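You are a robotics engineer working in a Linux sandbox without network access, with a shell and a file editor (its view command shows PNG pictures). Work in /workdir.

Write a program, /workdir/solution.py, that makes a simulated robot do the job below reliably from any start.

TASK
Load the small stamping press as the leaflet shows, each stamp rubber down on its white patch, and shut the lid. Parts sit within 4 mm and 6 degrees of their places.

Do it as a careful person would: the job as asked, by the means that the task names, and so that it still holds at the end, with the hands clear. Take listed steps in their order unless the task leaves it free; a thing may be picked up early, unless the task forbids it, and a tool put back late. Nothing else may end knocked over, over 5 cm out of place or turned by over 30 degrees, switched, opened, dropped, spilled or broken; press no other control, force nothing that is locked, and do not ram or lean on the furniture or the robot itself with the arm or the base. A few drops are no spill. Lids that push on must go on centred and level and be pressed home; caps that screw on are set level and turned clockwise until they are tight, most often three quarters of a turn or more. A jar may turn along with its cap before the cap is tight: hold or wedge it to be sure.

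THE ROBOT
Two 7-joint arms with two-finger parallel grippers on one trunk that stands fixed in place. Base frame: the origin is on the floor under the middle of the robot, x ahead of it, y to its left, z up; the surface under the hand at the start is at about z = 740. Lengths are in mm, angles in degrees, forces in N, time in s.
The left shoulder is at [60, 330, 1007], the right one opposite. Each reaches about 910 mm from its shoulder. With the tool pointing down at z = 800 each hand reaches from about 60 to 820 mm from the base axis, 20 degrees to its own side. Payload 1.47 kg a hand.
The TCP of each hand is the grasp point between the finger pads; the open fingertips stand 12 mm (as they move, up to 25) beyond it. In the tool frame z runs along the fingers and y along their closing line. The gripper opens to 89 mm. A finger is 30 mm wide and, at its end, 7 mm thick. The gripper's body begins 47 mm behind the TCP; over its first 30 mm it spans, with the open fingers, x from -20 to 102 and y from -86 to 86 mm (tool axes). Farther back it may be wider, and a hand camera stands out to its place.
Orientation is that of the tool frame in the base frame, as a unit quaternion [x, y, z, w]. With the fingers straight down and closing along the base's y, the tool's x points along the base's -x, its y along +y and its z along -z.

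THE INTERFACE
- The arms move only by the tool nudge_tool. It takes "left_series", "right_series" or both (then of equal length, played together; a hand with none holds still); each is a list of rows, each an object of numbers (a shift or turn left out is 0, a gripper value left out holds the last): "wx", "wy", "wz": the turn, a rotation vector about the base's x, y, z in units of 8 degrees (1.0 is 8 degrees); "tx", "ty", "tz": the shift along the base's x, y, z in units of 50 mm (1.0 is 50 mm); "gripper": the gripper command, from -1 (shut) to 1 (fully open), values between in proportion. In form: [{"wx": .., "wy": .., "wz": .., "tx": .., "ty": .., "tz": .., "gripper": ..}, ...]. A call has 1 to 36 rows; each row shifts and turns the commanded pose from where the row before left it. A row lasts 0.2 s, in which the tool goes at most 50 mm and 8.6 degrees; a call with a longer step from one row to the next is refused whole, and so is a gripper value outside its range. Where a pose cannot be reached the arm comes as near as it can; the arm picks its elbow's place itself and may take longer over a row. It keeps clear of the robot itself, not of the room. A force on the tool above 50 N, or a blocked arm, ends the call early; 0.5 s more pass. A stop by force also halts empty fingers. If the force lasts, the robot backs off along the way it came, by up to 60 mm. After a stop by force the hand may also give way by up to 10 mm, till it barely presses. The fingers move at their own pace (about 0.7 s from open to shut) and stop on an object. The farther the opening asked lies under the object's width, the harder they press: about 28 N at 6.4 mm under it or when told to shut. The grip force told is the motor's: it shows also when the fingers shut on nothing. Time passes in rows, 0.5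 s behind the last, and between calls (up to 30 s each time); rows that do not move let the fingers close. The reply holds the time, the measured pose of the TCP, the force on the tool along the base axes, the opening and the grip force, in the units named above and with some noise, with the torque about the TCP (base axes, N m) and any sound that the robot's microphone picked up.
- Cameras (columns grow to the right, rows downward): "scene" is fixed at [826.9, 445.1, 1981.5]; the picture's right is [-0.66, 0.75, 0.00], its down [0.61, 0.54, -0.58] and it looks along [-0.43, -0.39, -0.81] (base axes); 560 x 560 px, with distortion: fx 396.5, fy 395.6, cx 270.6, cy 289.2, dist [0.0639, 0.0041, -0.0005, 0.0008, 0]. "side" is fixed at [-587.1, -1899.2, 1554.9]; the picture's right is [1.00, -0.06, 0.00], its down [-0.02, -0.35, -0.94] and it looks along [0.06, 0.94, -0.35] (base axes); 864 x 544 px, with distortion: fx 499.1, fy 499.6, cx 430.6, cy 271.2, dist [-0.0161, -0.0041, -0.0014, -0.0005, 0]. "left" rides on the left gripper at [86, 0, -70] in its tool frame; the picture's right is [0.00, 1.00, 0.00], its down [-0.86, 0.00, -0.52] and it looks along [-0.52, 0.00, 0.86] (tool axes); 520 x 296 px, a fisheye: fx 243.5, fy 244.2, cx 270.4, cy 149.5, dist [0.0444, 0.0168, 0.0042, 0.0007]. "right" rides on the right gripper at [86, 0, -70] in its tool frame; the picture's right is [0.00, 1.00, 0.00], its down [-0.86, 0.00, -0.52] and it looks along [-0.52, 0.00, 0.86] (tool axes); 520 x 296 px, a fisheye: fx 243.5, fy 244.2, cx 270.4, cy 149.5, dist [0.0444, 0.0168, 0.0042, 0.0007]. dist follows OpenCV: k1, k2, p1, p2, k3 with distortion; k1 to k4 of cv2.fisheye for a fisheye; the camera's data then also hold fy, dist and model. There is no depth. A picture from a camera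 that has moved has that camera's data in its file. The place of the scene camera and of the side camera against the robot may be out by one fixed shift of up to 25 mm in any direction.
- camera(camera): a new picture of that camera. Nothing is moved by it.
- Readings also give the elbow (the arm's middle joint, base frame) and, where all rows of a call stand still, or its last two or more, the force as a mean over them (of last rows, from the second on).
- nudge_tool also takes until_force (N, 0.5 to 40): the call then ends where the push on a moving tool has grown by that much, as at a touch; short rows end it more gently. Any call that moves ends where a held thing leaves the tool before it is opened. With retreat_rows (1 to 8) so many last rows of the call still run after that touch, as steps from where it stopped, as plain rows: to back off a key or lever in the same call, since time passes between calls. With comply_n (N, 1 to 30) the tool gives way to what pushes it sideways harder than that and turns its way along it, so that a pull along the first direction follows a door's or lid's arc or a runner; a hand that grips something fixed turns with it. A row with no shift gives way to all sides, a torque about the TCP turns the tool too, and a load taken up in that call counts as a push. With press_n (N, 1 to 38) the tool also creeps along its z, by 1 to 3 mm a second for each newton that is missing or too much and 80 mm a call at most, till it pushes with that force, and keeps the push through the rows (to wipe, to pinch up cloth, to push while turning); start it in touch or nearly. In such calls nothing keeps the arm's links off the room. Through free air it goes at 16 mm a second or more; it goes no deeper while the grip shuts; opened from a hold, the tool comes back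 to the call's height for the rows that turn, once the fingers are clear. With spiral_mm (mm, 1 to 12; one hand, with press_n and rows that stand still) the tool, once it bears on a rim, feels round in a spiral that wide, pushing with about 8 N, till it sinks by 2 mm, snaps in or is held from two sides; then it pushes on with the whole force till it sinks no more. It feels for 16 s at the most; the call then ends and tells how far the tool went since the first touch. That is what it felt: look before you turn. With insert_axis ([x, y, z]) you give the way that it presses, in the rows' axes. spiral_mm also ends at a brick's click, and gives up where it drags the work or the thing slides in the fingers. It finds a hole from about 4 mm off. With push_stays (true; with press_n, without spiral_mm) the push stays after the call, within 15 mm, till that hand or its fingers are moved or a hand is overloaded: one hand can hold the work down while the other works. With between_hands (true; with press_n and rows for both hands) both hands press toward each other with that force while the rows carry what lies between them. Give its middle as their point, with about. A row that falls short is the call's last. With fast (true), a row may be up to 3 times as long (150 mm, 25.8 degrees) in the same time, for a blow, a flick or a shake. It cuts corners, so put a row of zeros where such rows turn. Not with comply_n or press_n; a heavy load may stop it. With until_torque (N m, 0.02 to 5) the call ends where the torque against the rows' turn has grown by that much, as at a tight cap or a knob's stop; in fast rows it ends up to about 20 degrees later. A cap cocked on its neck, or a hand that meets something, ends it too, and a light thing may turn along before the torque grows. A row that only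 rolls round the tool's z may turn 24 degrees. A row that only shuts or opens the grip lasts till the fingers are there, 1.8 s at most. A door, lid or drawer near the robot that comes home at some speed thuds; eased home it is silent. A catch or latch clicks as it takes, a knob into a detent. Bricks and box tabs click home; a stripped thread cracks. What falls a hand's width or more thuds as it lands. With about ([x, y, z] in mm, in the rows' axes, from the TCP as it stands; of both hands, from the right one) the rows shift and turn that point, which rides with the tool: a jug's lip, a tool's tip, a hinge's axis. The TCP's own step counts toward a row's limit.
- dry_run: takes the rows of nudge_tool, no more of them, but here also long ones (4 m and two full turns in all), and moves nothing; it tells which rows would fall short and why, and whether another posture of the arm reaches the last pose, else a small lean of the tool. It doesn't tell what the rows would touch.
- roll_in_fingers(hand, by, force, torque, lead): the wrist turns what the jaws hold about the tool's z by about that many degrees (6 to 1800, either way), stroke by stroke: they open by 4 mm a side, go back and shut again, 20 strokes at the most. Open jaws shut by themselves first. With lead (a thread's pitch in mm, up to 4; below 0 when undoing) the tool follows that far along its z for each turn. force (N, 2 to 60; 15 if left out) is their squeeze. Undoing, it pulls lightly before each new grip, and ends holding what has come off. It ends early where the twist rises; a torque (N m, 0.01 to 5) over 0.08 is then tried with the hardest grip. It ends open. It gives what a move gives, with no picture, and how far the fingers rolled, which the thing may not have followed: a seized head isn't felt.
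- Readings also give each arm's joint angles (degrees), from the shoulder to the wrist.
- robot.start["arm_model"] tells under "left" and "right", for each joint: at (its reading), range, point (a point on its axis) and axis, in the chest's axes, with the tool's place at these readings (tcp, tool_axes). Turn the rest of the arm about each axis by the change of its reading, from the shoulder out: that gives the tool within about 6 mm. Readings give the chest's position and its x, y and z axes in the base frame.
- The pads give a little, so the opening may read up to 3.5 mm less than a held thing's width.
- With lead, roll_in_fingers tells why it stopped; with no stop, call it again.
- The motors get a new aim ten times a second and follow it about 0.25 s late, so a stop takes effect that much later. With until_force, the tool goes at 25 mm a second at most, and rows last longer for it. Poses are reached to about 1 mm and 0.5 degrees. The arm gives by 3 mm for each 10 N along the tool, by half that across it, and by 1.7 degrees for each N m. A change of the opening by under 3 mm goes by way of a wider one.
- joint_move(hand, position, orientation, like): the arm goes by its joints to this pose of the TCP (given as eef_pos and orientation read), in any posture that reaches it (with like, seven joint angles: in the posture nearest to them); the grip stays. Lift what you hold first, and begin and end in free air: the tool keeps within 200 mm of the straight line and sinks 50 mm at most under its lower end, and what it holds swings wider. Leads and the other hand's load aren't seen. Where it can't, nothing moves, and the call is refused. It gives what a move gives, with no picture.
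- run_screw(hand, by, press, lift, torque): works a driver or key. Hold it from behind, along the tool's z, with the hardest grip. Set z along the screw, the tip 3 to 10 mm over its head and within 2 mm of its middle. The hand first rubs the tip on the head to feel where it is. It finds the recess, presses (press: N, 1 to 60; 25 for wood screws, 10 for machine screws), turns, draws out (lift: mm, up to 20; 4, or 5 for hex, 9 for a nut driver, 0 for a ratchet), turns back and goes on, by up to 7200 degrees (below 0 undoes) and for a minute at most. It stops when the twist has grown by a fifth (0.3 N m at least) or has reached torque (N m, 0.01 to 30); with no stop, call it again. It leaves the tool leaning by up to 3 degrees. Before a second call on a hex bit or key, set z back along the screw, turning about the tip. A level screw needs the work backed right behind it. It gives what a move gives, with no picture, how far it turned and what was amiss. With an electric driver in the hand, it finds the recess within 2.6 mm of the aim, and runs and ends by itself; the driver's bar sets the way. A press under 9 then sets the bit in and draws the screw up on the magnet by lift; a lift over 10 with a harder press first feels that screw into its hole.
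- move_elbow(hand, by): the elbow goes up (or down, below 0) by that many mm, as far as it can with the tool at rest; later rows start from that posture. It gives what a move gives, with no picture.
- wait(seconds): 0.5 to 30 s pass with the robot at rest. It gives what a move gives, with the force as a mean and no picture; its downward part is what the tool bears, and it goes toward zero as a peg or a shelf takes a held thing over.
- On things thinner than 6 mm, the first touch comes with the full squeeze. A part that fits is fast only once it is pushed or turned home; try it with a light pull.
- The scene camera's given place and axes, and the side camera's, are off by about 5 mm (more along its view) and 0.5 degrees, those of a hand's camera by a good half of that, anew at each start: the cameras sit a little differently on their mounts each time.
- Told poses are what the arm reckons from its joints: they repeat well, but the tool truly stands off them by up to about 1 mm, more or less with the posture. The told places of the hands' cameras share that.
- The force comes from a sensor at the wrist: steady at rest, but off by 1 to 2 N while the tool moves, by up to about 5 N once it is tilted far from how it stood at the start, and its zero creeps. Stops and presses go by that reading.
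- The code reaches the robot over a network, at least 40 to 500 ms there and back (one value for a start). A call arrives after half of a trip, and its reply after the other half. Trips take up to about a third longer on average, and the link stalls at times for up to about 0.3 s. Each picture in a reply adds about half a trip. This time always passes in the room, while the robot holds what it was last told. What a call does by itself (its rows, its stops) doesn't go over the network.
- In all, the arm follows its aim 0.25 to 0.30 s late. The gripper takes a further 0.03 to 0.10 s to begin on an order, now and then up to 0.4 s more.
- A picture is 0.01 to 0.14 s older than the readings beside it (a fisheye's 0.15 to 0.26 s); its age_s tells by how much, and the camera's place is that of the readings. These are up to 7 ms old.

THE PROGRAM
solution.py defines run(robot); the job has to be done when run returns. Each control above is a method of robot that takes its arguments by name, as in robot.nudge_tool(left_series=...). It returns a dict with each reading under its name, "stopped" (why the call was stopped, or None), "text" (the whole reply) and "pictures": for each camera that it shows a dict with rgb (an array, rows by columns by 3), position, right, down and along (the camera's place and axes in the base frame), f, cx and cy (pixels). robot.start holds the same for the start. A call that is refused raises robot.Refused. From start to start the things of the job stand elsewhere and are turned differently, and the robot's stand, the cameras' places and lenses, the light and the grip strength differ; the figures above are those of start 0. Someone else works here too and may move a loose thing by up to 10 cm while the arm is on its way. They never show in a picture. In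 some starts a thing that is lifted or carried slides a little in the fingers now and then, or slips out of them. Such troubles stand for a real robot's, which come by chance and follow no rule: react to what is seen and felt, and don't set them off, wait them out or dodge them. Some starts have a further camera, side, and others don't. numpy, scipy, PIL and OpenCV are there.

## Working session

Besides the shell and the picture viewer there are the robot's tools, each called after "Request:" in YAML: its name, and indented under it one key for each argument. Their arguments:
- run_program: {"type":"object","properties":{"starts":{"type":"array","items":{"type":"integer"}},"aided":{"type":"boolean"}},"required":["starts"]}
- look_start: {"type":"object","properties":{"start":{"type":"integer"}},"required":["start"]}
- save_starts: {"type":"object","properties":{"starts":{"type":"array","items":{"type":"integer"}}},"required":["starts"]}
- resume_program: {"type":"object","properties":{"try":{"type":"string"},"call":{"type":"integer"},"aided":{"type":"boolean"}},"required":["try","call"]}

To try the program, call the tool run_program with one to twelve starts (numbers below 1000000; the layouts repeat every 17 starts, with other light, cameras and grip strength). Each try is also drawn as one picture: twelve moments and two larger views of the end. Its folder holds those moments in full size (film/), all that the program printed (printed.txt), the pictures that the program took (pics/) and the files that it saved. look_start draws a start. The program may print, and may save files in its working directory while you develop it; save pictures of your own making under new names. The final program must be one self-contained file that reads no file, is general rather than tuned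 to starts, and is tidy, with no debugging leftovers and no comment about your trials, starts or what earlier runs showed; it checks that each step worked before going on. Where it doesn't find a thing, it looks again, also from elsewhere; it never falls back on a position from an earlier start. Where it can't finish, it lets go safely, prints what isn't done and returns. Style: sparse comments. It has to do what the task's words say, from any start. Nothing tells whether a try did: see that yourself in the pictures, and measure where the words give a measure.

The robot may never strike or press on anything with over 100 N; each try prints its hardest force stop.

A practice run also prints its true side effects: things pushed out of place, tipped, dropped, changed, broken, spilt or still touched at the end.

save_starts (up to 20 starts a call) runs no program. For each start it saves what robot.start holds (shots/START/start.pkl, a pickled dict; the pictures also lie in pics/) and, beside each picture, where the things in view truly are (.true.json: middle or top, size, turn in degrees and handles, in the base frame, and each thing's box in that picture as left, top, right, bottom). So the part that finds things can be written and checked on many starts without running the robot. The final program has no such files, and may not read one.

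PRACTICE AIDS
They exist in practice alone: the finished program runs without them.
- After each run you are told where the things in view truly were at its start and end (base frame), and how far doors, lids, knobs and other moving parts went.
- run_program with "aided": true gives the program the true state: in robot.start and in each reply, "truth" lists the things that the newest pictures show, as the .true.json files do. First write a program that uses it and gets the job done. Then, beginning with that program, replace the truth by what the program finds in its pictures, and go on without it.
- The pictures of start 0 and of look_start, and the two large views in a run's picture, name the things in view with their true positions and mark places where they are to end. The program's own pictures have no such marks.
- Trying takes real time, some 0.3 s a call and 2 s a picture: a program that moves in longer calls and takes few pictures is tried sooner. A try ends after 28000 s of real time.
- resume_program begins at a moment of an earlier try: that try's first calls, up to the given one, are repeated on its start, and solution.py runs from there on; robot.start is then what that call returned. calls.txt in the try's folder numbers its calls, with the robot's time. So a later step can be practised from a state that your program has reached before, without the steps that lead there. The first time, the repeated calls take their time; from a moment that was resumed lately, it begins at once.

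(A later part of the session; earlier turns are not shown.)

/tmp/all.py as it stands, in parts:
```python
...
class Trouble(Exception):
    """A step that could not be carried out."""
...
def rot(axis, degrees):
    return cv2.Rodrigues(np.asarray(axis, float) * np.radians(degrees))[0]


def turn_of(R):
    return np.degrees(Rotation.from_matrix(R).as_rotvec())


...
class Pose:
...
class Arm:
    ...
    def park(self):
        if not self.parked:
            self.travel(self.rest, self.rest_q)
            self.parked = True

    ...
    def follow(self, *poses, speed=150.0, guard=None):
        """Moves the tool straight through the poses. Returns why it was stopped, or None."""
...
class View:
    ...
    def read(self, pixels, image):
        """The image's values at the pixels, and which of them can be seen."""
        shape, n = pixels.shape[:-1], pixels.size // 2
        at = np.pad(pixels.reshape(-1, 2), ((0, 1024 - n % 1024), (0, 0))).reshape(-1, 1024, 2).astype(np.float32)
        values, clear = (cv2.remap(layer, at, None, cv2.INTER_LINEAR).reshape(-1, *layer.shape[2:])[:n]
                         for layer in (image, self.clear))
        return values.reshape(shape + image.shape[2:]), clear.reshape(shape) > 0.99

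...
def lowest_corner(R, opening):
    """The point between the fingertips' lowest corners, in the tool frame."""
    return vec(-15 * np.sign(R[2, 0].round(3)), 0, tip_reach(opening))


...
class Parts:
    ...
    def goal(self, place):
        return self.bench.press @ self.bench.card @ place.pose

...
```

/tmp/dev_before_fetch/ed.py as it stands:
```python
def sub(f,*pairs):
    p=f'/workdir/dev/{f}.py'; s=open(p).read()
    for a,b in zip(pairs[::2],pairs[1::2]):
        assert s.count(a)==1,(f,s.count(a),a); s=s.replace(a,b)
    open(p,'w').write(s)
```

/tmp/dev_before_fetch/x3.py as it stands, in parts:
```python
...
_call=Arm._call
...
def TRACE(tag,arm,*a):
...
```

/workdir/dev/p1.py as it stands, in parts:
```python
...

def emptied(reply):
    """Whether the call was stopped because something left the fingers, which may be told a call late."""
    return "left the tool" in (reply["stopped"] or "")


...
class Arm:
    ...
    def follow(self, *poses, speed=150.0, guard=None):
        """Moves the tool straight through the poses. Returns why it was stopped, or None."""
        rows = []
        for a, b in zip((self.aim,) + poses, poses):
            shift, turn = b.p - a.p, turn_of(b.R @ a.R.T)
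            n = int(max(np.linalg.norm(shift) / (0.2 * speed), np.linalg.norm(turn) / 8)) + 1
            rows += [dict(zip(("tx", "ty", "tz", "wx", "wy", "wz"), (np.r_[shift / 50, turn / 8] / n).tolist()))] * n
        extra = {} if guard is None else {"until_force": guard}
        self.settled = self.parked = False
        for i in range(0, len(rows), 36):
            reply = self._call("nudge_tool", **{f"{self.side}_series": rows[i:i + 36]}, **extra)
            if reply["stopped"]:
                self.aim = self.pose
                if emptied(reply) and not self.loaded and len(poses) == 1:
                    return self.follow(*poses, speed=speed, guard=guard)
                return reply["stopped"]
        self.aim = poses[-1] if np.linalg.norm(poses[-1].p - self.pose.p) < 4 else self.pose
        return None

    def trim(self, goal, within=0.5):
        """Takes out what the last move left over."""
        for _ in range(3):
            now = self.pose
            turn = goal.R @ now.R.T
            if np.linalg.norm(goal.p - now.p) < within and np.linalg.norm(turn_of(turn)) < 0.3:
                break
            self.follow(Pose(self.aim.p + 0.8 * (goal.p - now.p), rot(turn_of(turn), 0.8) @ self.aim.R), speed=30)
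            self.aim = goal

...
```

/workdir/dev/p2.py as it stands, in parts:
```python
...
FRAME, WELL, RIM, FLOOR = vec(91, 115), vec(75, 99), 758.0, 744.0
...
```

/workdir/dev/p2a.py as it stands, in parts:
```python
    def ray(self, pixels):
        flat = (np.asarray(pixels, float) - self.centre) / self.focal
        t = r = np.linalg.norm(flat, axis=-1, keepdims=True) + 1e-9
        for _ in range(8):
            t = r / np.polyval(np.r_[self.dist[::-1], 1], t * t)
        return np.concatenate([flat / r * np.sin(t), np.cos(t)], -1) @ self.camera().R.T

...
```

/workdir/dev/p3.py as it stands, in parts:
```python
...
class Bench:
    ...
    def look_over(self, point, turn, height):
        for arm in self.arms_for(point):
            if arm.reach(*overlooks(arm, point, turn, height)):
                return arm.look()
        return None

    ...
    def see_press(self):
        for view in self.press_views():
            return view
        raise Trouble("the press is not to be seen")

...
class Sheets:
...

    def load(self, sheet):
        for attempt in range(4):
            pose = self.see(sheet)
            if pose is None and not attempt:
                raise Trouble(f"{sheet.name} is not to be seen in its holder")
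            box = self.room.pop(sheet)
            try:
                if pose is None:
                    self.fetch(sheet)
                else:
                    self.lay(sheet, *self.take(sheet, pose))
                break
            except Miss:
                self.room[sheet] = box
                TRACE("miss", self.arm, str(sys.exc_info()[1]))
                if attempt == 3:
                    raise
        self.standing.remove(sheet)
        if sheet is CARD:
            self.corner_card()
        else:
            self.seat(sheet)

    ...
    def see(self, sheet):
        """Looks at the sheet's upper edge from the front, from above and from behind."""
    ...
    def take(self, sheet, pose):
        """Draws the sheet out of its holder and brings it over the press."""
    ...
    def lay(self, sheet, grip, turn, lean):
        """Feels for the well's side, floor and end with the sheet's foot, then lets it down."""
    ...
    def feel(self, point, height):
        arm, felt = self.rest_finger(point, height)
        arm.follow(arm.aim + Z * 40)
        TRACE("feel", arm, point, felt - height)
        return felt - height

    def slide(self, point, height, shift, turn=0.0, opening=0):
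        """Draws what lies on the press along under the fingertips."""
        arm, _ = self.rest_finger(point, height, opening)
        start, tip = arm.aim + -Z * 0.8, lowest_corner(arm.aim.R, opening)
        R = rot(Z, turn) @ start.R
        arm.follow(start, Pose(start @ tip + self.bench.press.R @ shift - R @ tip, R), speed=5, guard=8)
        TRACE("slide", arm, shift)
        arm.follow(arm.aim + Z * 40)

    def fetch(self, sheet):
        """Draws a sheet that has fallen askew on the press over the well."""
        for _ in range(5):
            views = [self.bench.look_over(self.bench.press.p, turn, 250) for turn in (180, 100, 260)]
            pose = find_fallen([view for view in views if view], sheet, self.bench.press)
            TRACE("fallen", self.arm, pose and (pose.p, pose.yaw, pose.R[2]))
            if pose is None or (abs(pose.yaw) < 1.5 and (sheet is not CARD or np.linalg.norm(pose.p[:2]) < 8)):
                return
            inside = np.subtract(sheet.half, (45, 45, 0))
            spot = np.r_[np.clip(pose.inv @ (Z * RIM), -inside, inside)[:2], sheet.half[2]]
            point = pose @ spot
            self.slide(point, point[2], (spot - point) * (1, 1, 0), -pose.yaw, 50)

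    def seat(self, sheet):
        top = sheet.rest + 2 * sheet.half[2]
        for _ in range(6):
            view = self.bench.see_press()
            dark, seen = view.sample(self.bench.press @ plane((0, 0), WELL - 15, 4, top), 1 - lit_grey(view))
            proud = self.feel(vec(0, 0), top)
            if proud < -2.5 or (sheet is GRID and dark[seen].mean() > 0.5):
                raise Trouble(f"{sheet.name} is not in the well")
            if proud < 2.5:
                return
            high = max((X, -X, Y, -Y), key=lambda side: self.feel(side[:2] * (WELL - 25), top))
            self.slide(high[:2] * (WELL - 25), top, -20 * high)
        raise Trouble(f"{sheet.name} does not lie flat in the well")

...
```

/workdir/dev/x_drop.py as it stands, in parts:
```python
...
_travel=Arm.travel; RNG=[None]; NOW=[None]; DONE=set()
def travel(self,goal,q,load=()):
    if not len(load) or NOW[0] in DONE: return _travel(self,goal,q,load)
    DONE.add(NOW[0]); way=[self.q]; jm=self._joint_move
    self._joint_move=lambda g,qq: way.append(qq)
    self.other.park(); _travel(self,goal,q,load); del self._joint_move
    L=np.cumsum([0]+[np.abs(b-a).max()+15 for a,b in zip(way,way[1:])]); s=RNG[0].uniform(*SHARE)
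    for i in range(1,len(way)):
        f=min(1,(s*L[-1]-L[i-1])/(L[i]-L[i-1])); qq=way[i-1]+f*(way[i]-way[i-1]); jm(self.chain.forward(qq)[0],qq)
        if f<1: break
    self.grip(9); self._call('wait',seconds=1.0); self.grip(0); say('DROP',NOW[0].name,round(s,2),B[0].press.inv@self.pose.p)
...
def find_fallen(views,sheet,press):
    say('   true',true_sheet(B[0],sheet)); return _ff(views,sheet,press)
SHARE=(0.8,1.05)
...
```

Request:
run_program:
  starts: [118,119,120,121,122,123]
  aided: true

```text
start 118: the program ran to its end; ended at 868 s after 498 calls; force stops 0; side effects: none; picture: runs/040_start118/film.png
truly, at the start (base frame, mm): small stamping press middle [448.0, -65.0, 749.0], turned 74.0 degrees; daisy rubber stamp middle [695.0, 312.0, 752.0], turned 90.0 degrees; butterfly rubber stamp middle [695.0, 248.0, 752.0], turned 90.0 degrees; star rubber stamp middle [697.0, 184.0, 752.0], turned 90.0 degrees; leaf rubber stamp middle [628.0, 320.0, 752.0], turned 90.0 degrees; heart rubber stamp middle [628.0, 272.0, 752.0], turned 90.0 degrees; greeting rubber stamp middle [628.0, 198.0, 752.0], turned 90.0 degrees; teal magnet middle [594.0, 246.0, 752.0], turned -94.0 degrees; teal magnet middle [645.0, -36.0, 744.0], turned -112.0 degrees; teal magnet middle [540.0, 395.0, 744.0], turned -12.0 degrees; teal magnet middle [637.0, 136.0, 749.0], turned -156.0 degrees; lilac card panel middle [620.0, -346.0, 803.0], turned -95.0 degrees; magnetic grid sheet middle [616.0, -386.0, 820.0], turned -95.0 degrees; thick foam pad middle [613.0, -426.0, 820.0], turned 85.0 degrees; small press lid middle [499.0, 117.0, 760.0], turned to 178.0 degrees (shut 0.0, open 178.0); stamp board middle [610.0, 250.0, 744.0], turned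 -90.0 degrees
truly, at the end (base frame, mm): small stamping press middle [448.0, -65.0, 749.0], turned 74.0 degrees; daisy rubber stamp middle [695.0, 312.0, 752.0], turned 90.0 degrees; butterfly rubber stamp middle [695.0, 248.0, 752.0], turned 90.0 degrees; star rubber stamp middle [697.0, 184.0, 752.0], turned 90.0 degrees; leaf rubber stamp middle [628.0, 320.0, 752.0], turned 90.0 degrees; heart rubber stamp middle [628.0, 272.0, 752.0], turned 90.0 degrees; greeting rubber stamp middle [628.0, 198.0, 752.0], turned 90.0 degrees; teal magnet middle [594.0, 246.0, 752.0], turned -94.0 degrees; teal magnet middle [645.0, -36.0, 744.0], turned -112.0 degrees; teal magnet middle [540.0, 395.0, 744.0], turned -12.0 degrees; teal magnet middle [637.0, 136.0, 749.0], turned -156.0 degrees; lilac card panel middle [474.0, -77.0, 755.0], turned 64.0 degrees; magnetic grid sheet middle [447.0, -68.0, 749.0], turned 74.0 degrees; thick foam pad middle [446.0, -68.0, 746.0], turned 74.0 degrees; small press lid middle [499.0, 117.0, 760.0], turned to 178.0 degrees (shut 0.0, open 178.0); sheet holder middle [616.0, -386.0, 756.0], turned -95.0 degrees
truly, parts that move: small press lid turns from 0 (shut) to 178 (open) degrees: 178 at the start, 178 to 178 on the way, 178 at the end
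fo1.1 gr0.4 li20.6/y-10/t3 te282.1/y-6 te261.4/y-6 te212.5/y84 te125.5/y84 st337.4/y-164 bu407.3/y-149 da499.4/y-164 gr322.6/y-164 le477.5/y176 he398.6/y-164 lid[178.0] 111miss 389miss 581miss

start 119: the program ran to its end; ended at 914 s after 498 calls; force stops 0; side effects: none; picture: runs/040_start119/film.png
truly, at the start (base frame, mm): small stamping press middle [484.0, 15.0, 749.0], turned 122.0 degrees; daisy rubber stamp middle [695.0, 362.0, 752.0], turned 90.0 degrees; butterfly rubber stamp middle [695.0, 298.0, 752.0], turned 90.0 degrees; star rubber stamp middle [697.0, 234.0, 752.0], turned 90.0 degrees; leaf rubber stamp middle [628.0, 370.0, 752.0], turned 90.0 degrees; heart rubber stamp middle [628.0, 322.0, 752.0], turned 90.0 degrees; greeting rubber stamp middle [628.0, 248.0, 752.0], turned 90.0 degrees; teal magnet middle [599.0, 461.0, 744.0], turned -16.0 degrees; teal magnet middle [710.0, 146.0, 744.0], turned -157.0 degrees; teal magnet middle [531.0, 409.0, 751.0], turned 55.0 degrees; teal magnet middle [775.0, 287.0, 744.0], turned -21.0 degrees; lilac card panel middle [618.0, -277.0, 803.0], turned -98.0 degrees; magnetic grid sheet middle [613.0, -316.0, 820.0], turned -98.0 degrees; thick foam pad middle [608.0, -356.0, 820.0], turned 82.0 degrees; small press lid middle [384.0, 176.0, 760.0], turned to 178.0 degrees (shut 0.0, open 178.0); sheet holder middle [613.0, -316.0, 756.0], turned -98.0 degrees
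truly, at the end (base frame, mm): small stamping press middle [484.0, 15.0, 749.0], turned 122.0 degrees; daisy rubber stamp middle [695.0, 362.0, 752.0], turned 90.0 degrees; butterfly rubber stamp middle [695.0, 298.0, 752.0], turned 90.0 degrees; star rubber stamp middle [697.0, 234.0, 752.0], turned 90.0 degrees; leaf rubber stamp middle [628.0, 370.0, 752.0], turned 90.0 degrees; heart rubber stamp middle [628.0, 322.0, 752.0], turned 90.0 degrees; greeting rubber stamp middle [628.0, 248.0, 752.0], turned 90.0 degrees; teal magnet middle [599.0, 461.0, 744.0], turned -16.0 degrees; teal magnet middle [710.0, 146.0, 744.0], turned -157.0 degrees; teal magnet middle [531.0, 409.0, 751.0], turned 55.0 degrees; teal magnet middle [775.0, 287.0, 744.0], turned -21.0 degrees; lilac card panel middle [507.0, 8.0, 750.0], turned 119.0 degrees; magnetic grid sheet middle [486.0, 12.0, 749.0], turned 122.0 degrees; thick foam pad middle [486.0, 12.0, 746.0], turned 122.0 degrees; small press lid middle [384.0, 176.0, 760.0], turned to 178.0 degrees (shut 0.0, open 178.0); stamp board middle [610.0, 300.0, 744.0], turned -90.0 degrees
truly, parts that move: small press lid turns from 0 (shut) to 178 (open) degrees: 178 at the start, 178 to 178 on the way, 178 at the end
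fo0.2 gr0.2 li4.0/y-3 te332.6/y81 te330.6/y81 te292.5/y-9 te204.4/y-9 st290.8/y148 bu385.4/y163 da448.3/y148 gr220.2/y148 le394.6/y128 he324.7/y148 lid[178.0] 113miss 457miss 612miss 649miss

start 120: the program ran to its end; ended at 121 s after 65 calls; force stops 0; side effects: none; picture: runs/040_start120/film.png
truly, at the start (base frame, mm): small stamping press middle [651.0, 10.0, 749.0], turned 151.0 degrees; daisy rubber stamp middle [745.0, 362.0, 752.0], turned 90.0 degrees; butterfly rubber stamp middle [745.0, 298.0, 752.0], turned 90.0 degrees; star rubber stamp middle [746.0, 234.0, 752.0], turned 90.0 degrees; leaf rubber stamp middle [678.0, 370.0, 752.0], turned 90.0 degrees; heart rubber stamp middle [677.0, 322.0, 752.0], turned 90.0 degrees; greeting rubber stamp middle [678.0, 248.0, 752.0], turned 90.0 degrees; teal magnet middle [695.0, 438.0, 744.0], turned -176.0 degrees; teal magnet middle [804.0, 289.0, 744.0], turned 93.0 degrees; teal magnet middle [511.0, 318.0, 744.0], turned 170.0 degrees; teal magnet middle [562.0, 440.0, 744.0], turned -29.0 degrees; lilac card panel middle [636.0, -300.0, 803.0], turned -86.0 degrees; magnetic grid sheet middle [639.0, -340.0, 820.0], turned -86.0 degrees; thick foam pad middle [642.0, -380.0, 820.0], turned 94.0 degrees; small press lid middle [486.0, 103.0, 760.0], turned to 178.0 degrees (shut 0.0, open 178.0); sheet holder middle [639.0, -340.0, 756.0], turned -86.0 degrees
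truly, at the end (base frame, mm): small stamping press middle [651.0, 10.0, 749.0], turned 151.0 degrees; daisy rubber stamp middle [745.0, 362.0, 752.0], turned 90.0 degrees; butterfly rubber stamp middle [745.0, 298.0, 752.0], turned 90.0 degrees; star rubber stamp middle [746.0, 234.0, 752.0], turned 90.0 degrees; leaf rubber stamp middle [678.0, 370.0, 752.0], turned 90.0 degrees; heart rubber stamp middle [677.0, 322.0, 752.0], turned 90.0 degrees; greeting rubber stamp middle [678.0, 248.0, 752.0], turned 90.0 degrees; teal magnet middle [695.0, 438.0, 744.0], turned -176.0 degrees; teal magnet middle [804.0, 289.0, 744.0], turned 93.0 degrees; teal magnet middle [511.0, 318.0, 744.0], turned 170.0 degrees; teal magnet middle [562.0, 440.0, 744.0], turned -29.0 degrees; lilac card panel middle [636.0, -300.0, 803.0], turned -91.0 degrees; magnetic grid sheet middle [639.0, -340.0, 820.0], turned 98.0 degrees; thick foam pad middle [570.0, -373.0, 846.0], turned -86.0 degrees; sheet holder middle [639.0, -340.0, 756.0], turned -86.0 degrees; purple napkin middle [673.0, -535.0, 764.0], its own corners [[611.0, -467.0, 744.0], [608.0, -581.0, 744.0], [733.0, -576.0, 744.0], [696.0, -508.0, 788.0]], 30% lying open
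truly, parts that move: small press lid turns from 0 (shut) to 178 (open) degrees: 178 at the start, 178 to 178 on the way, 178 at the end
fo402.1/y-56 gr355.8/y-44/t90 li322.3/y43/t90 te390.8/y-57 te377.8/y20 te324.1/y-70 te258.0/y33 st229.7/y120 bu338.3/y135 da400.5/y120 gr183.2/y120 le360.6/y100 he293.4/y120 lid[]

start 121: the program ran to its end; ended at 147 s after 97 calls; force stops 0; side effects: none; picture: runs/040_start121/film.png
truly, at the start (base frame, mm): small stamping press middle [616.0, -41.0, 749.0], turned 89.0 degrees; daisy rubber stamp middle [695.0, 362.0, 752.0], turned 90.0 degrees; butterfly rubber stamp middle [695.0, 298.0, 752.0], turned 90.0 degrees; star rubber stamp middle [696.0, 234.0, 752.0], turned 90.0 degrees; leaf rubber stamp middle [628.0, 370.0, 752.0], turned 90.0 degrees; heart rubber stamp middle [627.0, 322.0, 752.0], turned 90.0 degrees; greeting rubber stamp middle [628.0, 248.0, 752.0], turned 90.0 degrees; teal magnet middle [712.0, 426.0, 744.0], turned -147.0 degrees; teal magnet middle [764.0, 394.0, 744.0], turned 95.0 degrees; teal magnet middle [779.0, 452.0, 744.0], turned -35.0 degrees; teal magnet middle [459.0, 56.0, 744.0], turned 54.0 degrees; lilac card panel middle [601.0, -278.0, 803.0], turned -108.0 degrees; magnetic grid sheet middle [589.0, -317.0, 820.0], turned -108.0 degrees; thick foam pad middle [577.0, -355.0, 820.0], turned 72.0 degrees; sheet holder middle [589.0, -317.0, 756.0], turned -108.0 degrees; small press lid middle [619.0, 148.0, 760.0], turned to 178.0 degrees (shut 0.0, open 178.0)
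truly, at the end (base frame, mm): small stamping press middle [616.0, -41.0, 749.0], turned 89.0 degrees; daisy rubber stamp middle [695.0, 362.0, 752.0], turned 90.0 degrees; butterfly rubber stamp middle [695.0, 298.0, 752.0], turned 90.0 degrees; star rubber stamp middle [696.0, 234.0, 752.0], turned 90.0 degrees; heart rubber stamp middle [627.0, 322.0, 752.0], turned 90.0 degrees; greeting rubber stamp middle [628.0, 248.0, 752.0], turned 90.0 degrees; teal magnet middle [459.0, 56.0, 744.0], turned 54.0 degrees; lilac card panel middle [601.0, -278.0, 803.0], turned 77.0 degrees; magnetic grid sheet middle [589.0, -317.0, 820.0], turned 77.0 degrees; thick foam pad middle [599.0, -164.0, 766.0], turned -90.0 degrees; small press lid middle [619.0, 148.0, 760.0], turned to 178.0 degrees (shut 0.0, open 178.0); press leaflet middle [850.0, 46.0, 873.0], turned -90.0 degrees; sheet holder middle [589.0, -317.0, 756.0], turned -108.0 degrees; cut-out holder middle [520.0, -5.0, 529.0], turned -90.0 degrees; stamp board middle [610.0, 300.0, 744.0], turned -90.0 degrees; plywood divider middle [672.0, -345.0, 542.0], turned -90.0 degrees
truly, parts that move: small press lid turns from 0 (shut) to 178 (open) degrees: 178 at the start, 178 to 178 on the way, 178 at the end
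fo122.3 gr282.9/y-12/t90 li223.9/y-12/t90 te167.6/y-35 te124.9/y-35 te142.3/y55 te228.3/y55 st273.8/y-179 bu350.1/y-164 da457.8/y-179 gr316.5/y-179 le274.7/y-19/t0 he386.8/y-179 lid[178.0] 106miss

start 122: the program ran to its end; ended at 1094 s after 572 calls; force stops 0; side effects: none; picture: runs/040_start122/film.png
truly, at the start (base frame, mm): small stamping press middle [501.0, -25.0, 749.0], turned 129.0 degrees; daisy rubber stamp middle [695.0, 362.0, 752.0], turned 90.0 degrees; butterfly rubber stamp middle [695.0, 298.0, 752.0], turned 90.0 degrees; star rubber stamp middle [696.0, 234.0, 752.0], turned 90.0 degrees; leaf rubber stamp middle [628.0, 370.0, 752.0], turned 90.0 degrees; heart rubber stamp middle [627.0, 322.0, 752.0], turned 90.0 degrees; greeting rubber stamp middle [628.0, 248.0, 752.0], turned 90.0 degrees; teal magnet middle [472.0, 434.0, 744.0], turned 150.0 degrees; teal magnet middle [580.0, 421.0, 744.0], turned -23.0 degrees; teal magnet middle [698.0, 107.0, 744.0], turned -117.0 degrees; teal magnet middle [438.0, 375.0, 744.0], turned -105.0 degrees; lilac card panel middle [581.0, -286.0, 803.0], turned -93.0 degrees; magnetic grid sheet middle [579.0, -326.0, 820.0], turned -93.0 degrees; thick foam pad middle [577.0, -366.0, 820.0], turned 87.0 degrees; small press lid middle [382.0, 122.0, 760.0], turned to 178.0 degrees (shut 0.0, open 178.0); sheet holder middle [579.0, -326.0, 756.0], turned -93.0 degrees
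truly, at the end (base frame, mm): small stamping press middle [501.0, -25.0, 749.0], turned 129.0 degrees; daisy rubber stamp middle [695.0, 362.0, 752.0], turned 90.0 degrees; butterfly rubber stamp middle [695.0, 298.0, 752.0], turned 90.0 degrees; star rubber stamp middle [696.0, 234.0, 752.0], turned 90.0 degrees; leaf rubber stamp middle [628.0, 370.0, 752.0], turned 90.0 degrees; heart rubber stamp middle [627.0, 322.0, 752.0], turned 90.0 degrees; greeting rubber stamp middle [628.0, 248.0, 752.0], turned 90.0 degrees; teal magnet middle [472.0, 434.0, 744.0], turned 150.0 degrees; teal magnet middle [580.0, 421.0, 744.0], turned -23.0 degrees; teal magnet middle [698.0, 107.0, 744.0], turned -117.0 degrees; teal magnet middle [438.0, 375.0, 744.0], turned -105.0 degrees; lilac card panel middle [581.0, -286.0, 803.0], turned 87.0 degrees; magnetic grid sheet middle [504.0, -27.0, 754.0], turned 129.0 degrees; thick foam pad middle [503.0, -28.0, 746.0], turned 129.0 degrees; small press lid middle [382.0, 122.0, 760.0], turned to 178.0 degrees (shut 0.0, open 178.0); press leaflet middle [861.0, 14.0, 873.0], turned -87.0 degrees
truly, parts that move: small press lid turns from 0 (shut) to 178 (open) degrees: 178 at the start, 178 to 178 on the way, 178 at the end
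fo0.3 gr5.1/t3 li266.3/y-42/t90 te306.4/y-66 te306.7/y-66 te270.7/y24 te184.4/y24 st309.5/y141 bu409.6/y156 da473.9/y141 gr246.4/y141 le326.6/y-56/t0 he353.3/y141 lid[178.0] 134miss 516miss

start 123: the program ran to its end; ended at 140 s after 74 calls; force stops 0; side effects: none; picture: runs/040_start123/film.png
truly, at the start (base frame, mm): small stamping press middle [579.0, -95.0, 749.0], turned 160.0 degrees; daisy rubber stamp middle [745.0, 262.0, 752.0], turned 90.0 degrees; butterfly rubber stamp middle [745.0, 198.0, 752.0], turned 90.0 degrees; star rubber stamp middle [746.0, 134.0, 752.0], turned 90.0 degrees; leaf rubber stamp middle [678.0, 270.0, 752.0], turned 90.0 degrees; heart rubber stamp middle [677.0, 222.0, 752.0], turned 90.0 degrees; greeting rubber stamp middle [678.0, 148.0, 752.0], turned 90.0 degrees; teal magnet middle [490.0, 216.0, 744.0], turned -36.0 degrees; teal magnet middle [818.0, 175.0, 744.0], turned -98.0 degrees; teal magnet middle [596.0, 347.0, 744.0], turned -79.0 degrees; teal magnet middle [520.0, 339.0, 744.0], turned -15.0 degrees; lilac card panel middle [698.0, -392.0, 803.0], turned -96.0 degrees; magnetic grid sheet middle [693.0, -432.0, 820.0], turned -96.0 degrees; thick foam pad middle [689.0, -472.0, 820.0], turned 84.0 degrees; small press lid middle [400.0, -31.0, 760.0], turned to 178.0 degrees (shut 0.0, open 178.0); stamp board middle [660.0, 200.0, 744.0], turned -90.0 degrees
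truly, at the end (base frame, mm): small stamping press middle [579.0, -95.0, 749.0], turned 160.0 degrees; daisy rubber stamp middle [745.0, 262.0, 752.0], turned 90.0 degrees; butterfly rubber stamp middle [745.0, 198.0, 752.0], turned 90.0 degrees; star rubber stamp middle [746.0, 134.0, 752.0], turned 90.0 degrees; leaf rubber stamp middle [678.0, 270.0, 752.0], turned 90.0 degrees; heart rubber stamp middle [677.0, 222.0, 752.0], turned 90.0 degrees; greeting rubber stamp middle [678.0, 148.0, 752.0], turned 90.0 degrees; teal magnet middle [490.0, 216.0, 744.0], turned -36.0 degrees; teal magnet middle [818.0, 175.0, 744.0], turned -98.0 degrees; teal magnet middle [596.0, 347.0, 744.0], turned -79.0 degrees; teal magnet middle [520.0, 339.0, 744.0], turned -15.0 degrees; lilac card panel middle [698.0, -392.0, 803.0], turned -104.0 degrees; magnetic grid sheet middle [693.0, -432.0, 820.0], turned 93.0 degrees; thick foam pad middle [659.0, -467.0, 846.0], turned -96.0 degrees; sheet holder middle [693.0, -432.0, 756.0], turned -96.0 degrees; purple napkin middle [673.0, -635.0, 764.0], its own corners [[611.0, -567.0, 744.0], [608.0, -681.0, 744.0], [733.0, -676.0, 744.0], [696.0, -608.0, 788.0]], 30% lying open
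truly, parts that move: small press lid turns from 0 (shut) to 178 (open) degrees: 178 at the start, 178 to 178 on the way, 178 at the end
fo391.6/y-76 gr360.6/y79/t90 li324.5/y-73/t90 te407.3/y-16 te377.8/y-16 te324.8/y74 te248.3/y74 st274.2/y110 bu374.9/y125 da416.9/y110 gr186.2/y110 le354.3/y90 he299.7/y110 lid[]
```

```bash
cd /workdir; for d in runs/040*; do echo $d; grep "DROP\|true\|fallen\|TROUBLE\|OK\|STOP\|REFUS\|feel\|card" $d/trace.txt | cut -c1-110 | head -40; done
```

```text
runs/040_start118
DROP the foam pad 1.02 [ 38.    0.4 927.8]
   true [ 32.   16.8 761. ] y0 t1
127 fallen [ 31.   16.2 761.2] -0.64 [0. 0. 1.]  r o88.8
141 feel [0. 0.] 12.1  r o0.0
146 feel [50.  0.] 14.6  r o0.0
154 feel [-50.  -0.] 6.1  r o0.0
160 feel [ 0. 74.] 14.0  r o0.0
167 feel [ -0. -74.] 6.4  r o0.0
189 feel [0. 0.] 12.9  r o0.0
194 feel [50.  0.] 13.4  r o0.0
203 feel [-50.  -0.] 7.1  r o0.0
209 feel [ 0. 74.] 13.5  r o0.0
218 feel [ -0. -74.] 6.9  r o0.0
242 feel [0. 0.] 13.1  r o0.0
248 feel [50.  0.] 13.7  r o0.0
256 feel [-50.  -0.] 7.2  r o0.0
262 feel [ 0. 74.] 13.5  r o0.0
272 feel [ -0. -74.] 7.4  r o0.0
296 feel [0. 0.] 7.2  r o0.0
304 feel [50.  0.] 7.2  r o0.0
311 feel [-50.  -0.] 7.0  r o0.0
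317 feel [ 0. 74.] 12.4  r o0.0
328 feel [ -0. -74.] 2.0  r o0.0
353 feel [0. 0.] -0.54  r o0.0
OK the foam pad
DROP the grid sheet 0.94 [ 25.3 -21.2 939.1]
   true [  1.4  -3.4 754. ] y1 t3
405 fallen [  1.   -3.9 755. ] 0.33 [-0. -0.  1.]  r o88.8
420 feel [0. 0.] 4.4  r o0.0
428 feel [50.  0.] 4.5  r o0.0
437 feel [-50.  -0.] 4.4  r o0.0
446 feel [ 0. 74.] 0.66  r o0.0
455 feel [ -0. -74.] 8.6  r o0.0
480 feel [0. 0.] 4.6  r o0.0
489 feel [50.  0.] -1.1  r o0.0
500 feel [-50.  -0.] -0.94  r o0.0
509 feel [ 0. 74.] -1.0  r o0.0
519 feel [ -0. -74.] -1.0  r o0.0
547 feel [0. 0.] -0.84  r o0.0
OK the grid sheet
runs/040_start119
DROP the foam pad 0.87 [ 20.1  29.1 979.9]
   true [ 43.6  31.5 761. ] y-9 t1
130 fallen [ 43.1  31.2 761.2] -9.1 [0. 0. 1.]  r o88.8
   true [ 34.   19.8 760. ] y-8 t1
169 fallen [ 33.   20.3 760.7] -8.2 [0. 0. 1.]  r o88.8
   true [ 13.9   6.3 760. ] y-5 t0
206 fallen [ 13.    6.9 766.2] -5.3 [ 0.  -0.1  1. ]  r o88.8
   true [ 13.9   6.3 760. ] y-5 t0
239 fallen [ 13.2   6.9 766.1] -5.3 [-0.  -0.1  1. ]  r o88.8
   true [ 13.9   6.3 760. ] y-5 t0
271 fallen [ 13.1   6.6 767.2] -5.3 [-0.  -0.1  1. ]  r o88.8
300 feel [0. 0.] 12.9  r o0.0
306 feel [50.  0.] 13.1  r o0.0
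314 feel [-50.  -0.] 8.1  r o0.0
320 feel [ 0. 74.] 13.0  r o0.0
328 feel [ -0. -74.] 8.1  r o0.0
352 feel [0. 0.] 6.8  r o0.0
360 feel [50.  0.] 7.0  r o0.0
370 feel [-50.  -0.] 6.8  r o0.0
377 feel [ 0. 74.] 12.5  r o0.0
386 feel [ -0. -74.] 1.6  r o0.0
414 feel [0. 0.] -0.84  r o0.0
OK the foam pad
DROP the grid sheet 0.99 [ 38.3   3.8 935.8]
   true [ 16.6  10.6 759. ] y-8 t1
474 fallen [ 15.6  11.1 759.9] -7.2 [0. 0. 1.]  r o88.8
   true [  0.7   3.9 754. ] y-1 t3
507 fallen [  0.1   3.6 754.9] -0.20 [0.  0.1 1. ]  r o88.8
522 feel [0. 0.] 4.3  r o0.0
531 feel [50.  0.] 4.3  r o0.0
539 feel [-50.  -0.] 4.2  r o0.0
547 feel [ 0. 74.] 7.9  r o0.0
557 feel [ -0. -74.] 0.26  r o0.0
586 feel [0. 0.] -1.4  r o0.0
OK the grid sheet
611 STOP nudge_tool stopped in row 1 (right hand): the held thing left the tool; the commanded pose is now the
612 miss the card slipped from the fingers  r o0.0
DROP the card 0.96 [ 15.6  -2.7 924.2]
649 miss the card slipped from the fingers  r o0.0
   true [ -0.6   9.  750. ] y-8 t0
runs/040_start120
REFUSED joint_move it found no way there; nothing moved
TROUBLE it found no way there; nothing moved
runs/040_start121
DROP the foam pad 1.02 [-26.7  -2.3 958. ]
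   true [-119.7   15.7  766. ] y-179 t174
122 fallen [-64.3 212.8 762.9] 0.30 [-0.1  0.   1. ]  r o88.8
144 feel [0. 0.] -4.6  r o0.0
TROUBLE the foam pad is not in the well
runs/040_start122
DROP the foam pad 1.01 [ 38.2   1.  927.6]
   true [ 47.2  10.8 761. ] y-1 t1
154 fallen [ 47.4   9.9 761.5] -1.4 [0. 0. 1.]  r o88.7
171 feel [0. 0.] 11.2  r o0.0
178 feel [50.  0.] 14.3  r o0.0
189 feel [-50.  -0.] -4.2  r o0.0
196 feel [ 0. 74.] 13.7  r o0.0
206 feel [ -0. -74.] 5.9  r o0.0
230 feel [0. 0.] 13.1  r o0.0
237 feel [50.  0.] 14.4  r o0.0
246 feel [-50.  -0.] 7.3  r o0.0
253 feel [ 0. 74.] 13.8  r o0.0
262 feel [ -0. -74.] 7.4  r o0.0
287 feel [0. 0.] 13.4  r o0.0
294 feel [50.  0.] 13.4  r o0.0
302 feel [-50.  -0.] 8.4  r o0.0
309 feel [ 0. 74.] 13.5  r o0.0
319 feel [ -0. -74.] 8.1  r o0.0
343 feel [0. 0.] 13.5  r o0.0
351 feel [50.  0.] 13.5  r o0.0
359 feel [-50.  -0.] 8.5  r o0.0
366 feel [ 0. 74.] 13.3  r o0.0
375 feel [ -0. -74.] 8.6  r o0.0
403 feel [0. 0.] 7.4  r o0.0
412 feel [50.  0.] 7.3  r o0.0
421 feel [-50.  -0.] 7.6  r o0.0
428 feel [ 0. 74.] 12.8  r o0.0
439 feel [ -0. -74.] 2.2  r o0.0
470 feel [0. 0.] -0.34  r o0.0
OK the foam pad
DROP the grid sheet 0.82 [  4.8  35.8 986.2]
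   true [-27.6   0.1 759. ] y-14 t0
536 fallen [-27.4  -0.2 759.7] -13.6 [-0.  0.  1.]  r o88.7
   true [ -5.1   2.6 759. ] y-4 t0
576 fallen [ -5.1   2.  760.1] -3.9 [-0.  0.  1.]  r o88.7
   true [ -5.8   1.8 759. ] y-4 t0
609 fallen [ -4.8   1.8 760. ] -3.8 [-0.  0.  1.]  r o88.7
   true [ -5.8   1.8 759. ] y-4 t0
643 fallen [ -4.4   1.6 760.3] -3.7 [-0.  0.  1.]  r o88.7
   true [ -5.1   2.6 759. ] y-4 t0
runs/040_start123
REFUSED joint_move it found no way there; nothing moved
TROUBLE it found no way there; nothing moved
```

```bash
cd /workdir; for d in runs/040_start118 runs/040_start119; do echo $d; awk '/DROP the card/{f=1} f' $d/trace.txt | grep -v "^END" | cut -c1-120 | head -34; done; grep -h "slide" runs/040_start122/trace.txt | cut -c1-100 | tail -11; python3 - <<'EOF'
import re
L=[l.split() for l in open('/workdir/runs/040_start122/calls.txt')]
print(' '.join(f"{l[0]}:{l[1]}{l[3][0]}" for l in L if l[0].isdigit() and 574<float(l[1])<600))
EOF
```

```text
runs/040_start118
DROP the card 0.94 [  6.3 -30.4 906.7]
581 track False 0.81 0.19 0.04  r o0.0
581 hover  r o0.0 |lilac  hand[ -1.1  91.6 120.9] y90 t3
581 miss the card slipped from the fingers  r o0.0
   true [  5.4 -30.2 755. ] y-10 t3
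597 fallen [  4.2 -31.7 755.4] -10.7 [ 0.  -0.1  1. ]  r o88.8
617 slide [-10.   30.4  -0. ]  r o50.2
   true [  5.4 -30.2 755. ] y-10 t3
631 fallen [  4.3 -31.5 755.3] -10.7 [ 0.  -0.1  1. ]  r o88.8
651 slide [-10.1  30.1  -0. ]  r o50.2
   true [  5.4 -30.2 755. ] y-10 t3
665 fallen [  4.4 -31.5 755.5] -10.7 [ 0.  -0.1  1. ]  r o88.8
685 slide [-10.1  30.1  -0. ]  r o50.2
   true [  5.4 -30.2 755. ] y-10 t3
699 fallen [  4.4 -31.1 755.4] -10.6 [ 0.  -0.1  1. ]  r o88.8
719 slide [-10.   29.8  -0. ]  r o50.2
   true [  5.4 -30.2 755. ] y-10 t3
733 fallen [  4.5 -30.9 755.7] -10.6 [ 0.  -0.1  1. ]  r o88.8
753 slide [-10.1  29.6  -0. ]  r o50.2 |lilac  [  3.8 -30.1 755. ] y-10 t3
757 track False 0.90 0.19 -0.05  r o88.8
763 track False 0.92 0.08 0.10  r o88.8
771 track False 0.81 0.71 -0.15  r o88.8
771 card [  3.2 -32.    0. ] -10.4  r o88.8
787 slide [-22.2  13.   -0. ]  r o0.0 |lilac  [  2.8 -30.4 755. ] y-10 t3
792 track False 0.90 0.76 0.04  r o88.8
792 card [  2.2 -30.2   0. ] -10.6  r o88.8
806 slide [-21.2  11.2  -0. ]  r o0.0 |lilac  [  2.6 -29.4 755. ] y-10 t3
811 track False 0.90 0.29 0.01  r o88.8
811 card [  1.5 -29.9   0. ] -11.0  r o88.8
825 slide [-20.5  10.9  -0. ]  r o0.0 |lilac  [  1.6 -29.7 755. ] y-10 t3
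830 track False 0.91 0.36 -0.01  r o88.8
830 card [  0.9 -29.4   0. ] -10.9  r o88.8
844 slide [-19.9  10.4  -0. ]  r o0.0
849 track False 0.92 0.03 0.00  r o88.8
runs/040_start119
DROP the card 0.96 [ 15.6  -2.7 924.2]
649 track False 0.96 1.1 -0.14  r o0.0
649 hover  r o0.0 |lilac  hand[ -7.8  99.6 144.1] y82 t0
649 miss the card slipped from the fingers  r o0.0
   true [ -0.6   9.  750. ] y-8 t0
666 fallen [ -3.8  16.2 751.4] -7.9 [0.1 0.  1. ]  r o88.8
684 slide [  6.1 -15.4  -0. ]  r o50.0 |lilac  [  1.4  -3.4 750. ] y-6 t0
   true [  2.9  -2.5 750. ] y-6 t0
700 fallen [ 17.5 -10.5 761.3] -1.9 [-0.1 -0.1  1. ]  r o88.8
718 slide [-17.9  10.1  -0. ]  r o50.0
   true [  2.9  -2.5 750. ] y-6 t0
733 fallen [ 18.  -10.5 760.9] -1.6 [-0.1 -0.1  1. ]  r o88.8
752 slide [-18.4  10.2  -0. ]  r o50.0
   true [  2.9  -2.5 750. ] y-6 t0
767 fallen [-10.3 -16.5 760.5] -0.00 [0.  0.1 1. ]  r o88.8
786 slide [10.3 16.6 -0. ]  r o50.0
   true [  2.9  -2.5 750. ] y-6 t0
801 fallen [ 17.7 -10.8 760.4] -1.6 [-0.1 -0.1  1. ]  r o88.8
820 slide [-18.1  10.4  -0. ]  r o50.0
824 track False 0.91 1.1 0.13  r o88.8
824 card [ 1.5 -2.8 -0. ] -6.0  r o88.8
840 slide [-20.5 -16.2   0. ]  r o0.0 |lilac  [-12.7 -14.6 750. ] y-4 t0
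845 track False 0.95 0.37 0.01  r o88.8
845 card [-12.7 -13.9  -0. ] -3.6  r o88.8
858 slide [-6.3 -5.1  0. ]  r o0.0 |thick  [ -0.1  -0.1 746. ] y0 t0
863 track False 0.95 0.25 -0.03  r o88.8
863 card [-13.2 -14.2  -0. ] -3.3  r o88.8 |lilac  [-13.6 -14.1 750. ] y-4 t0
875 slide [-5.8 -4.8  0. ]  r o0.0 |lilac  [-14.1 -14.9 750. ] y-3 t0
880 track False 0.94 0.17 0.01  r o88.8
880 card [-13.6 -14.5  -0. ] -2.9  r o88.8
892 slide [-5.4 -4.5  0. ]  r o0.0
897 track False 0.91 0.09 0.01  r o88.8
897 card [-14.1 -14.8  -0. ] -2.6  r o88.8
909 slide [-4.9 -4.2  0. ]  r o0.0 |lilac  [-14.6 -15.8 750. ] y-3 t0
557 slide [26.5  6.6 -0. ]  r o49.9 |magnet [ -6.5   0.4 759. ] y-4 t0
592 slide [ 5.2 -1.7 -0. ]  r o49.9
626 slide [ 4.9 -1.4 -0. ]  r o49.9
660 slide [ 4.5 -1.3 -0. ]  r o49.9
693 slide [ 4.7 -1.5 -0. ]  r o49.9 |magnet [ -5.7  -0.3 759. ] y-4 t0
756 slide [ -0. -20.  -0.]  r o0.0 |magnet [ -5.4  -3.1 759. ] y-4 t3
822 slide [ 0. 20.  0.]  r o0.0 |magnet [ -6.   -3.8 759. ] y-3 t0
890 slide [20.  0.  0.]  r o0.0 |magnet [ -5.3  -4.5 759. ] y-3 t0
955 slide [ 0. 20.  0.]  r o0.0 |magnet [ -4.6  -3.7 759. ] y-3 t0
1020 slide [ 0. 20.  0.]  r o0.0 |magnet [ -4.   -2.9 759. ] y-3 t0
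1088 slide [ 0. 20.  0.]  r o0.0 |magnet [  0.1  -1.1 754. ] y0 t3
304:574.4j 305:575.8w 306:576.2c 307:580.0n 308:582.9j 309:585.4n 310:589.9n 311:592.1n 312:593.5n 313:594.9j 314:596.4n 315:597.9w 316:598.3c
```

```bash
cd /workdir; cat > /tmp/e.py <<'EOF'
exec(open('dev/ed.py').read())
s=open('dev/p3.py').read()
a=s.index('    def fetch(self, sheet):'); b=s.index('    def seat(self, sheet):')
s=s[:a]+'''    def square_up(self, sheet):
        """Draws a sheet that lies on the rim over the well. Tells whether it saw one."""
        views = [self.bench.look_over(self.bench.press.p, turn, 250) for turn in (180, 100, 260)]
        pose = find_fallen([view for view in views if view], sheet, self.bench.press)
        TRACE("fallen", self.arm, pose and (pose.p, pose.yaw, pose.R[2]))
        if pose is not None:
            point = pose.p * (0.5, 0.5, 1)
            self.slide(point, point[2] + sheet.half[2], (pose.inv @ point - point) * (1, 1, 0), -pose.yaw, 50)
        return pose is not None

'''+s[b:]
a=s.index('    def load(self, sheet):'); b=s.index('        self.standing.remove(sheet)')
s=s[:a]+'''    def load(self, sheet):
        """A sheet that slips and is not back in its holder is looked for on the press."""
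        pose = self.see(sheet)
        if pose is None:
            raise Trouble(f"{sheet.name} is not to be seen in its holder")
        for attempt in range(4):
            box = self.room.pop(sheet)
            try:
                self.lay(sheet, *self.take(sheet, pose))
                break
            except Miss:
                TRACE("miss", self.arm, str(sys.exc_info()[1]))
                if attempt == 3:
                    raise
            self.room[sheet] = box
            pose = self.see(sheet)
            if pose is None:
                del self.room[sheet]
                break
'''+s[b:]
open('dev/p3.py','w').write(s)
sub('p3',
'''        start, tip = arm.aim + -Z * 0.8, lowest_corner(arm.aim.R, opening)
        R = rot(Z, turn) @ start.R
        arm.follow(start, Pose(start @ tip + self.bench.press.R @ shift - R @ tip, R), speed=5, guard=8)
        TRACE("slide", arm, shift)
''','''        tip, R = lowest_corner(arm.aim.R, opening), rot(Z, turn) @ arm.aim.R
        arm.wipe(Pose(arm.aim @ tip + self.bench.press.R @ shift - R @ tip, R), 4.5)
        TRACE("slide", arm, shift, arm.force)
''',
'''        for _ in range(6):
            view = self.bench.see_press()
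''','''        for _ in range(8):
            view = self.bench.see_press()
''',
'''            high = max((X, -X, Y, -Y), key=lambda side: self.feel(side[:2] * (WELL - 25), top))
            self.slide(high[:2] * (WELL - 25), top, -20 * high)
''','''            if proud < 0.7 * (RIM - sheet.rest) or not self.square_up(sheet):
                high = max((X, -X, Y, -Y), key=lambda side: self.feel(side[:2] * (WELL - 25), top))
                self.slide(high[:2] * (WELL - 25), top, -20 * high)
''')
sub('p1',
'''        rows = []
        for a, b in zip((self.aim,) + poses, poses):
            shift, turn = b.p - a.p, turn_of(b.R @ a.R.T)
            n = int(max(np.linalg.norm(shift) / (0.2 * speed), np.linalg.norm(turn) / 8)) + 1
            rows += [dict(zip(("tx", "ty", "tz", "wx", "wy", "wz"), (np.r_[shift / 50, turn / 8] / n).tolist()))] * n
''','''        rows = []
        for a, b in zip((self.aim,) + poses, poses):
            count = max(np.linalg.norm(b.p - a.p) / (0.2 * speed), np.linalg.norm(turn_of(b.R @ a.R.T)) / 8)
            rows += rows_between(a, b, int(count) + 1)
''',
'''    def trim(self, goal''','''    def wipe(self, goal, force):
        """Keeps pressing down with that force on the way to the goal."""
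        rows = rows_between(self.aim, self.aim, 8) + rows_between(self.aim, goal, 24) + rows_between(goal, goal, 4)
        self._call("nudge_tool", **{f"{self.side}_series": rows}, press_n=force, insert_axis=[0, 0, -1])
        self.aim = self.pose

    def trim(self, goal''',
'''def emptied(reply):''','''def rows_between(a, b, count):
    step = np.r_[(b.p - a.p) / 50, turn_of(b.R @ a.R.T) / 8] / count
    return [dict(zip(("tx", "ty", "tz", "wx", "wy", "wz"), step.tolist()))] * count


def emptied(reply):''')
sub('x_drop',"self.other.park(); _travel(self,goal,q,load); del self._joint_move","""self.other.park(); _travel(self,goal,q,load); del self._joint_move
    if SHARE[0]>0.7:
        _travel(self,goal,q,load); r=RNG[0]; self.follow(Pose(goal.p+r.uniform(-25,25,3)*(1,1,0)+Z*r.uniform(0,40),rot(Z,r.uniform(-12,12))@goal.R)); way=way[:1]""")
EOF
python3 /tmp/e.py; sh mk.sh dev/x3.py dev/x_drop.py
```

```text
(no output)
```

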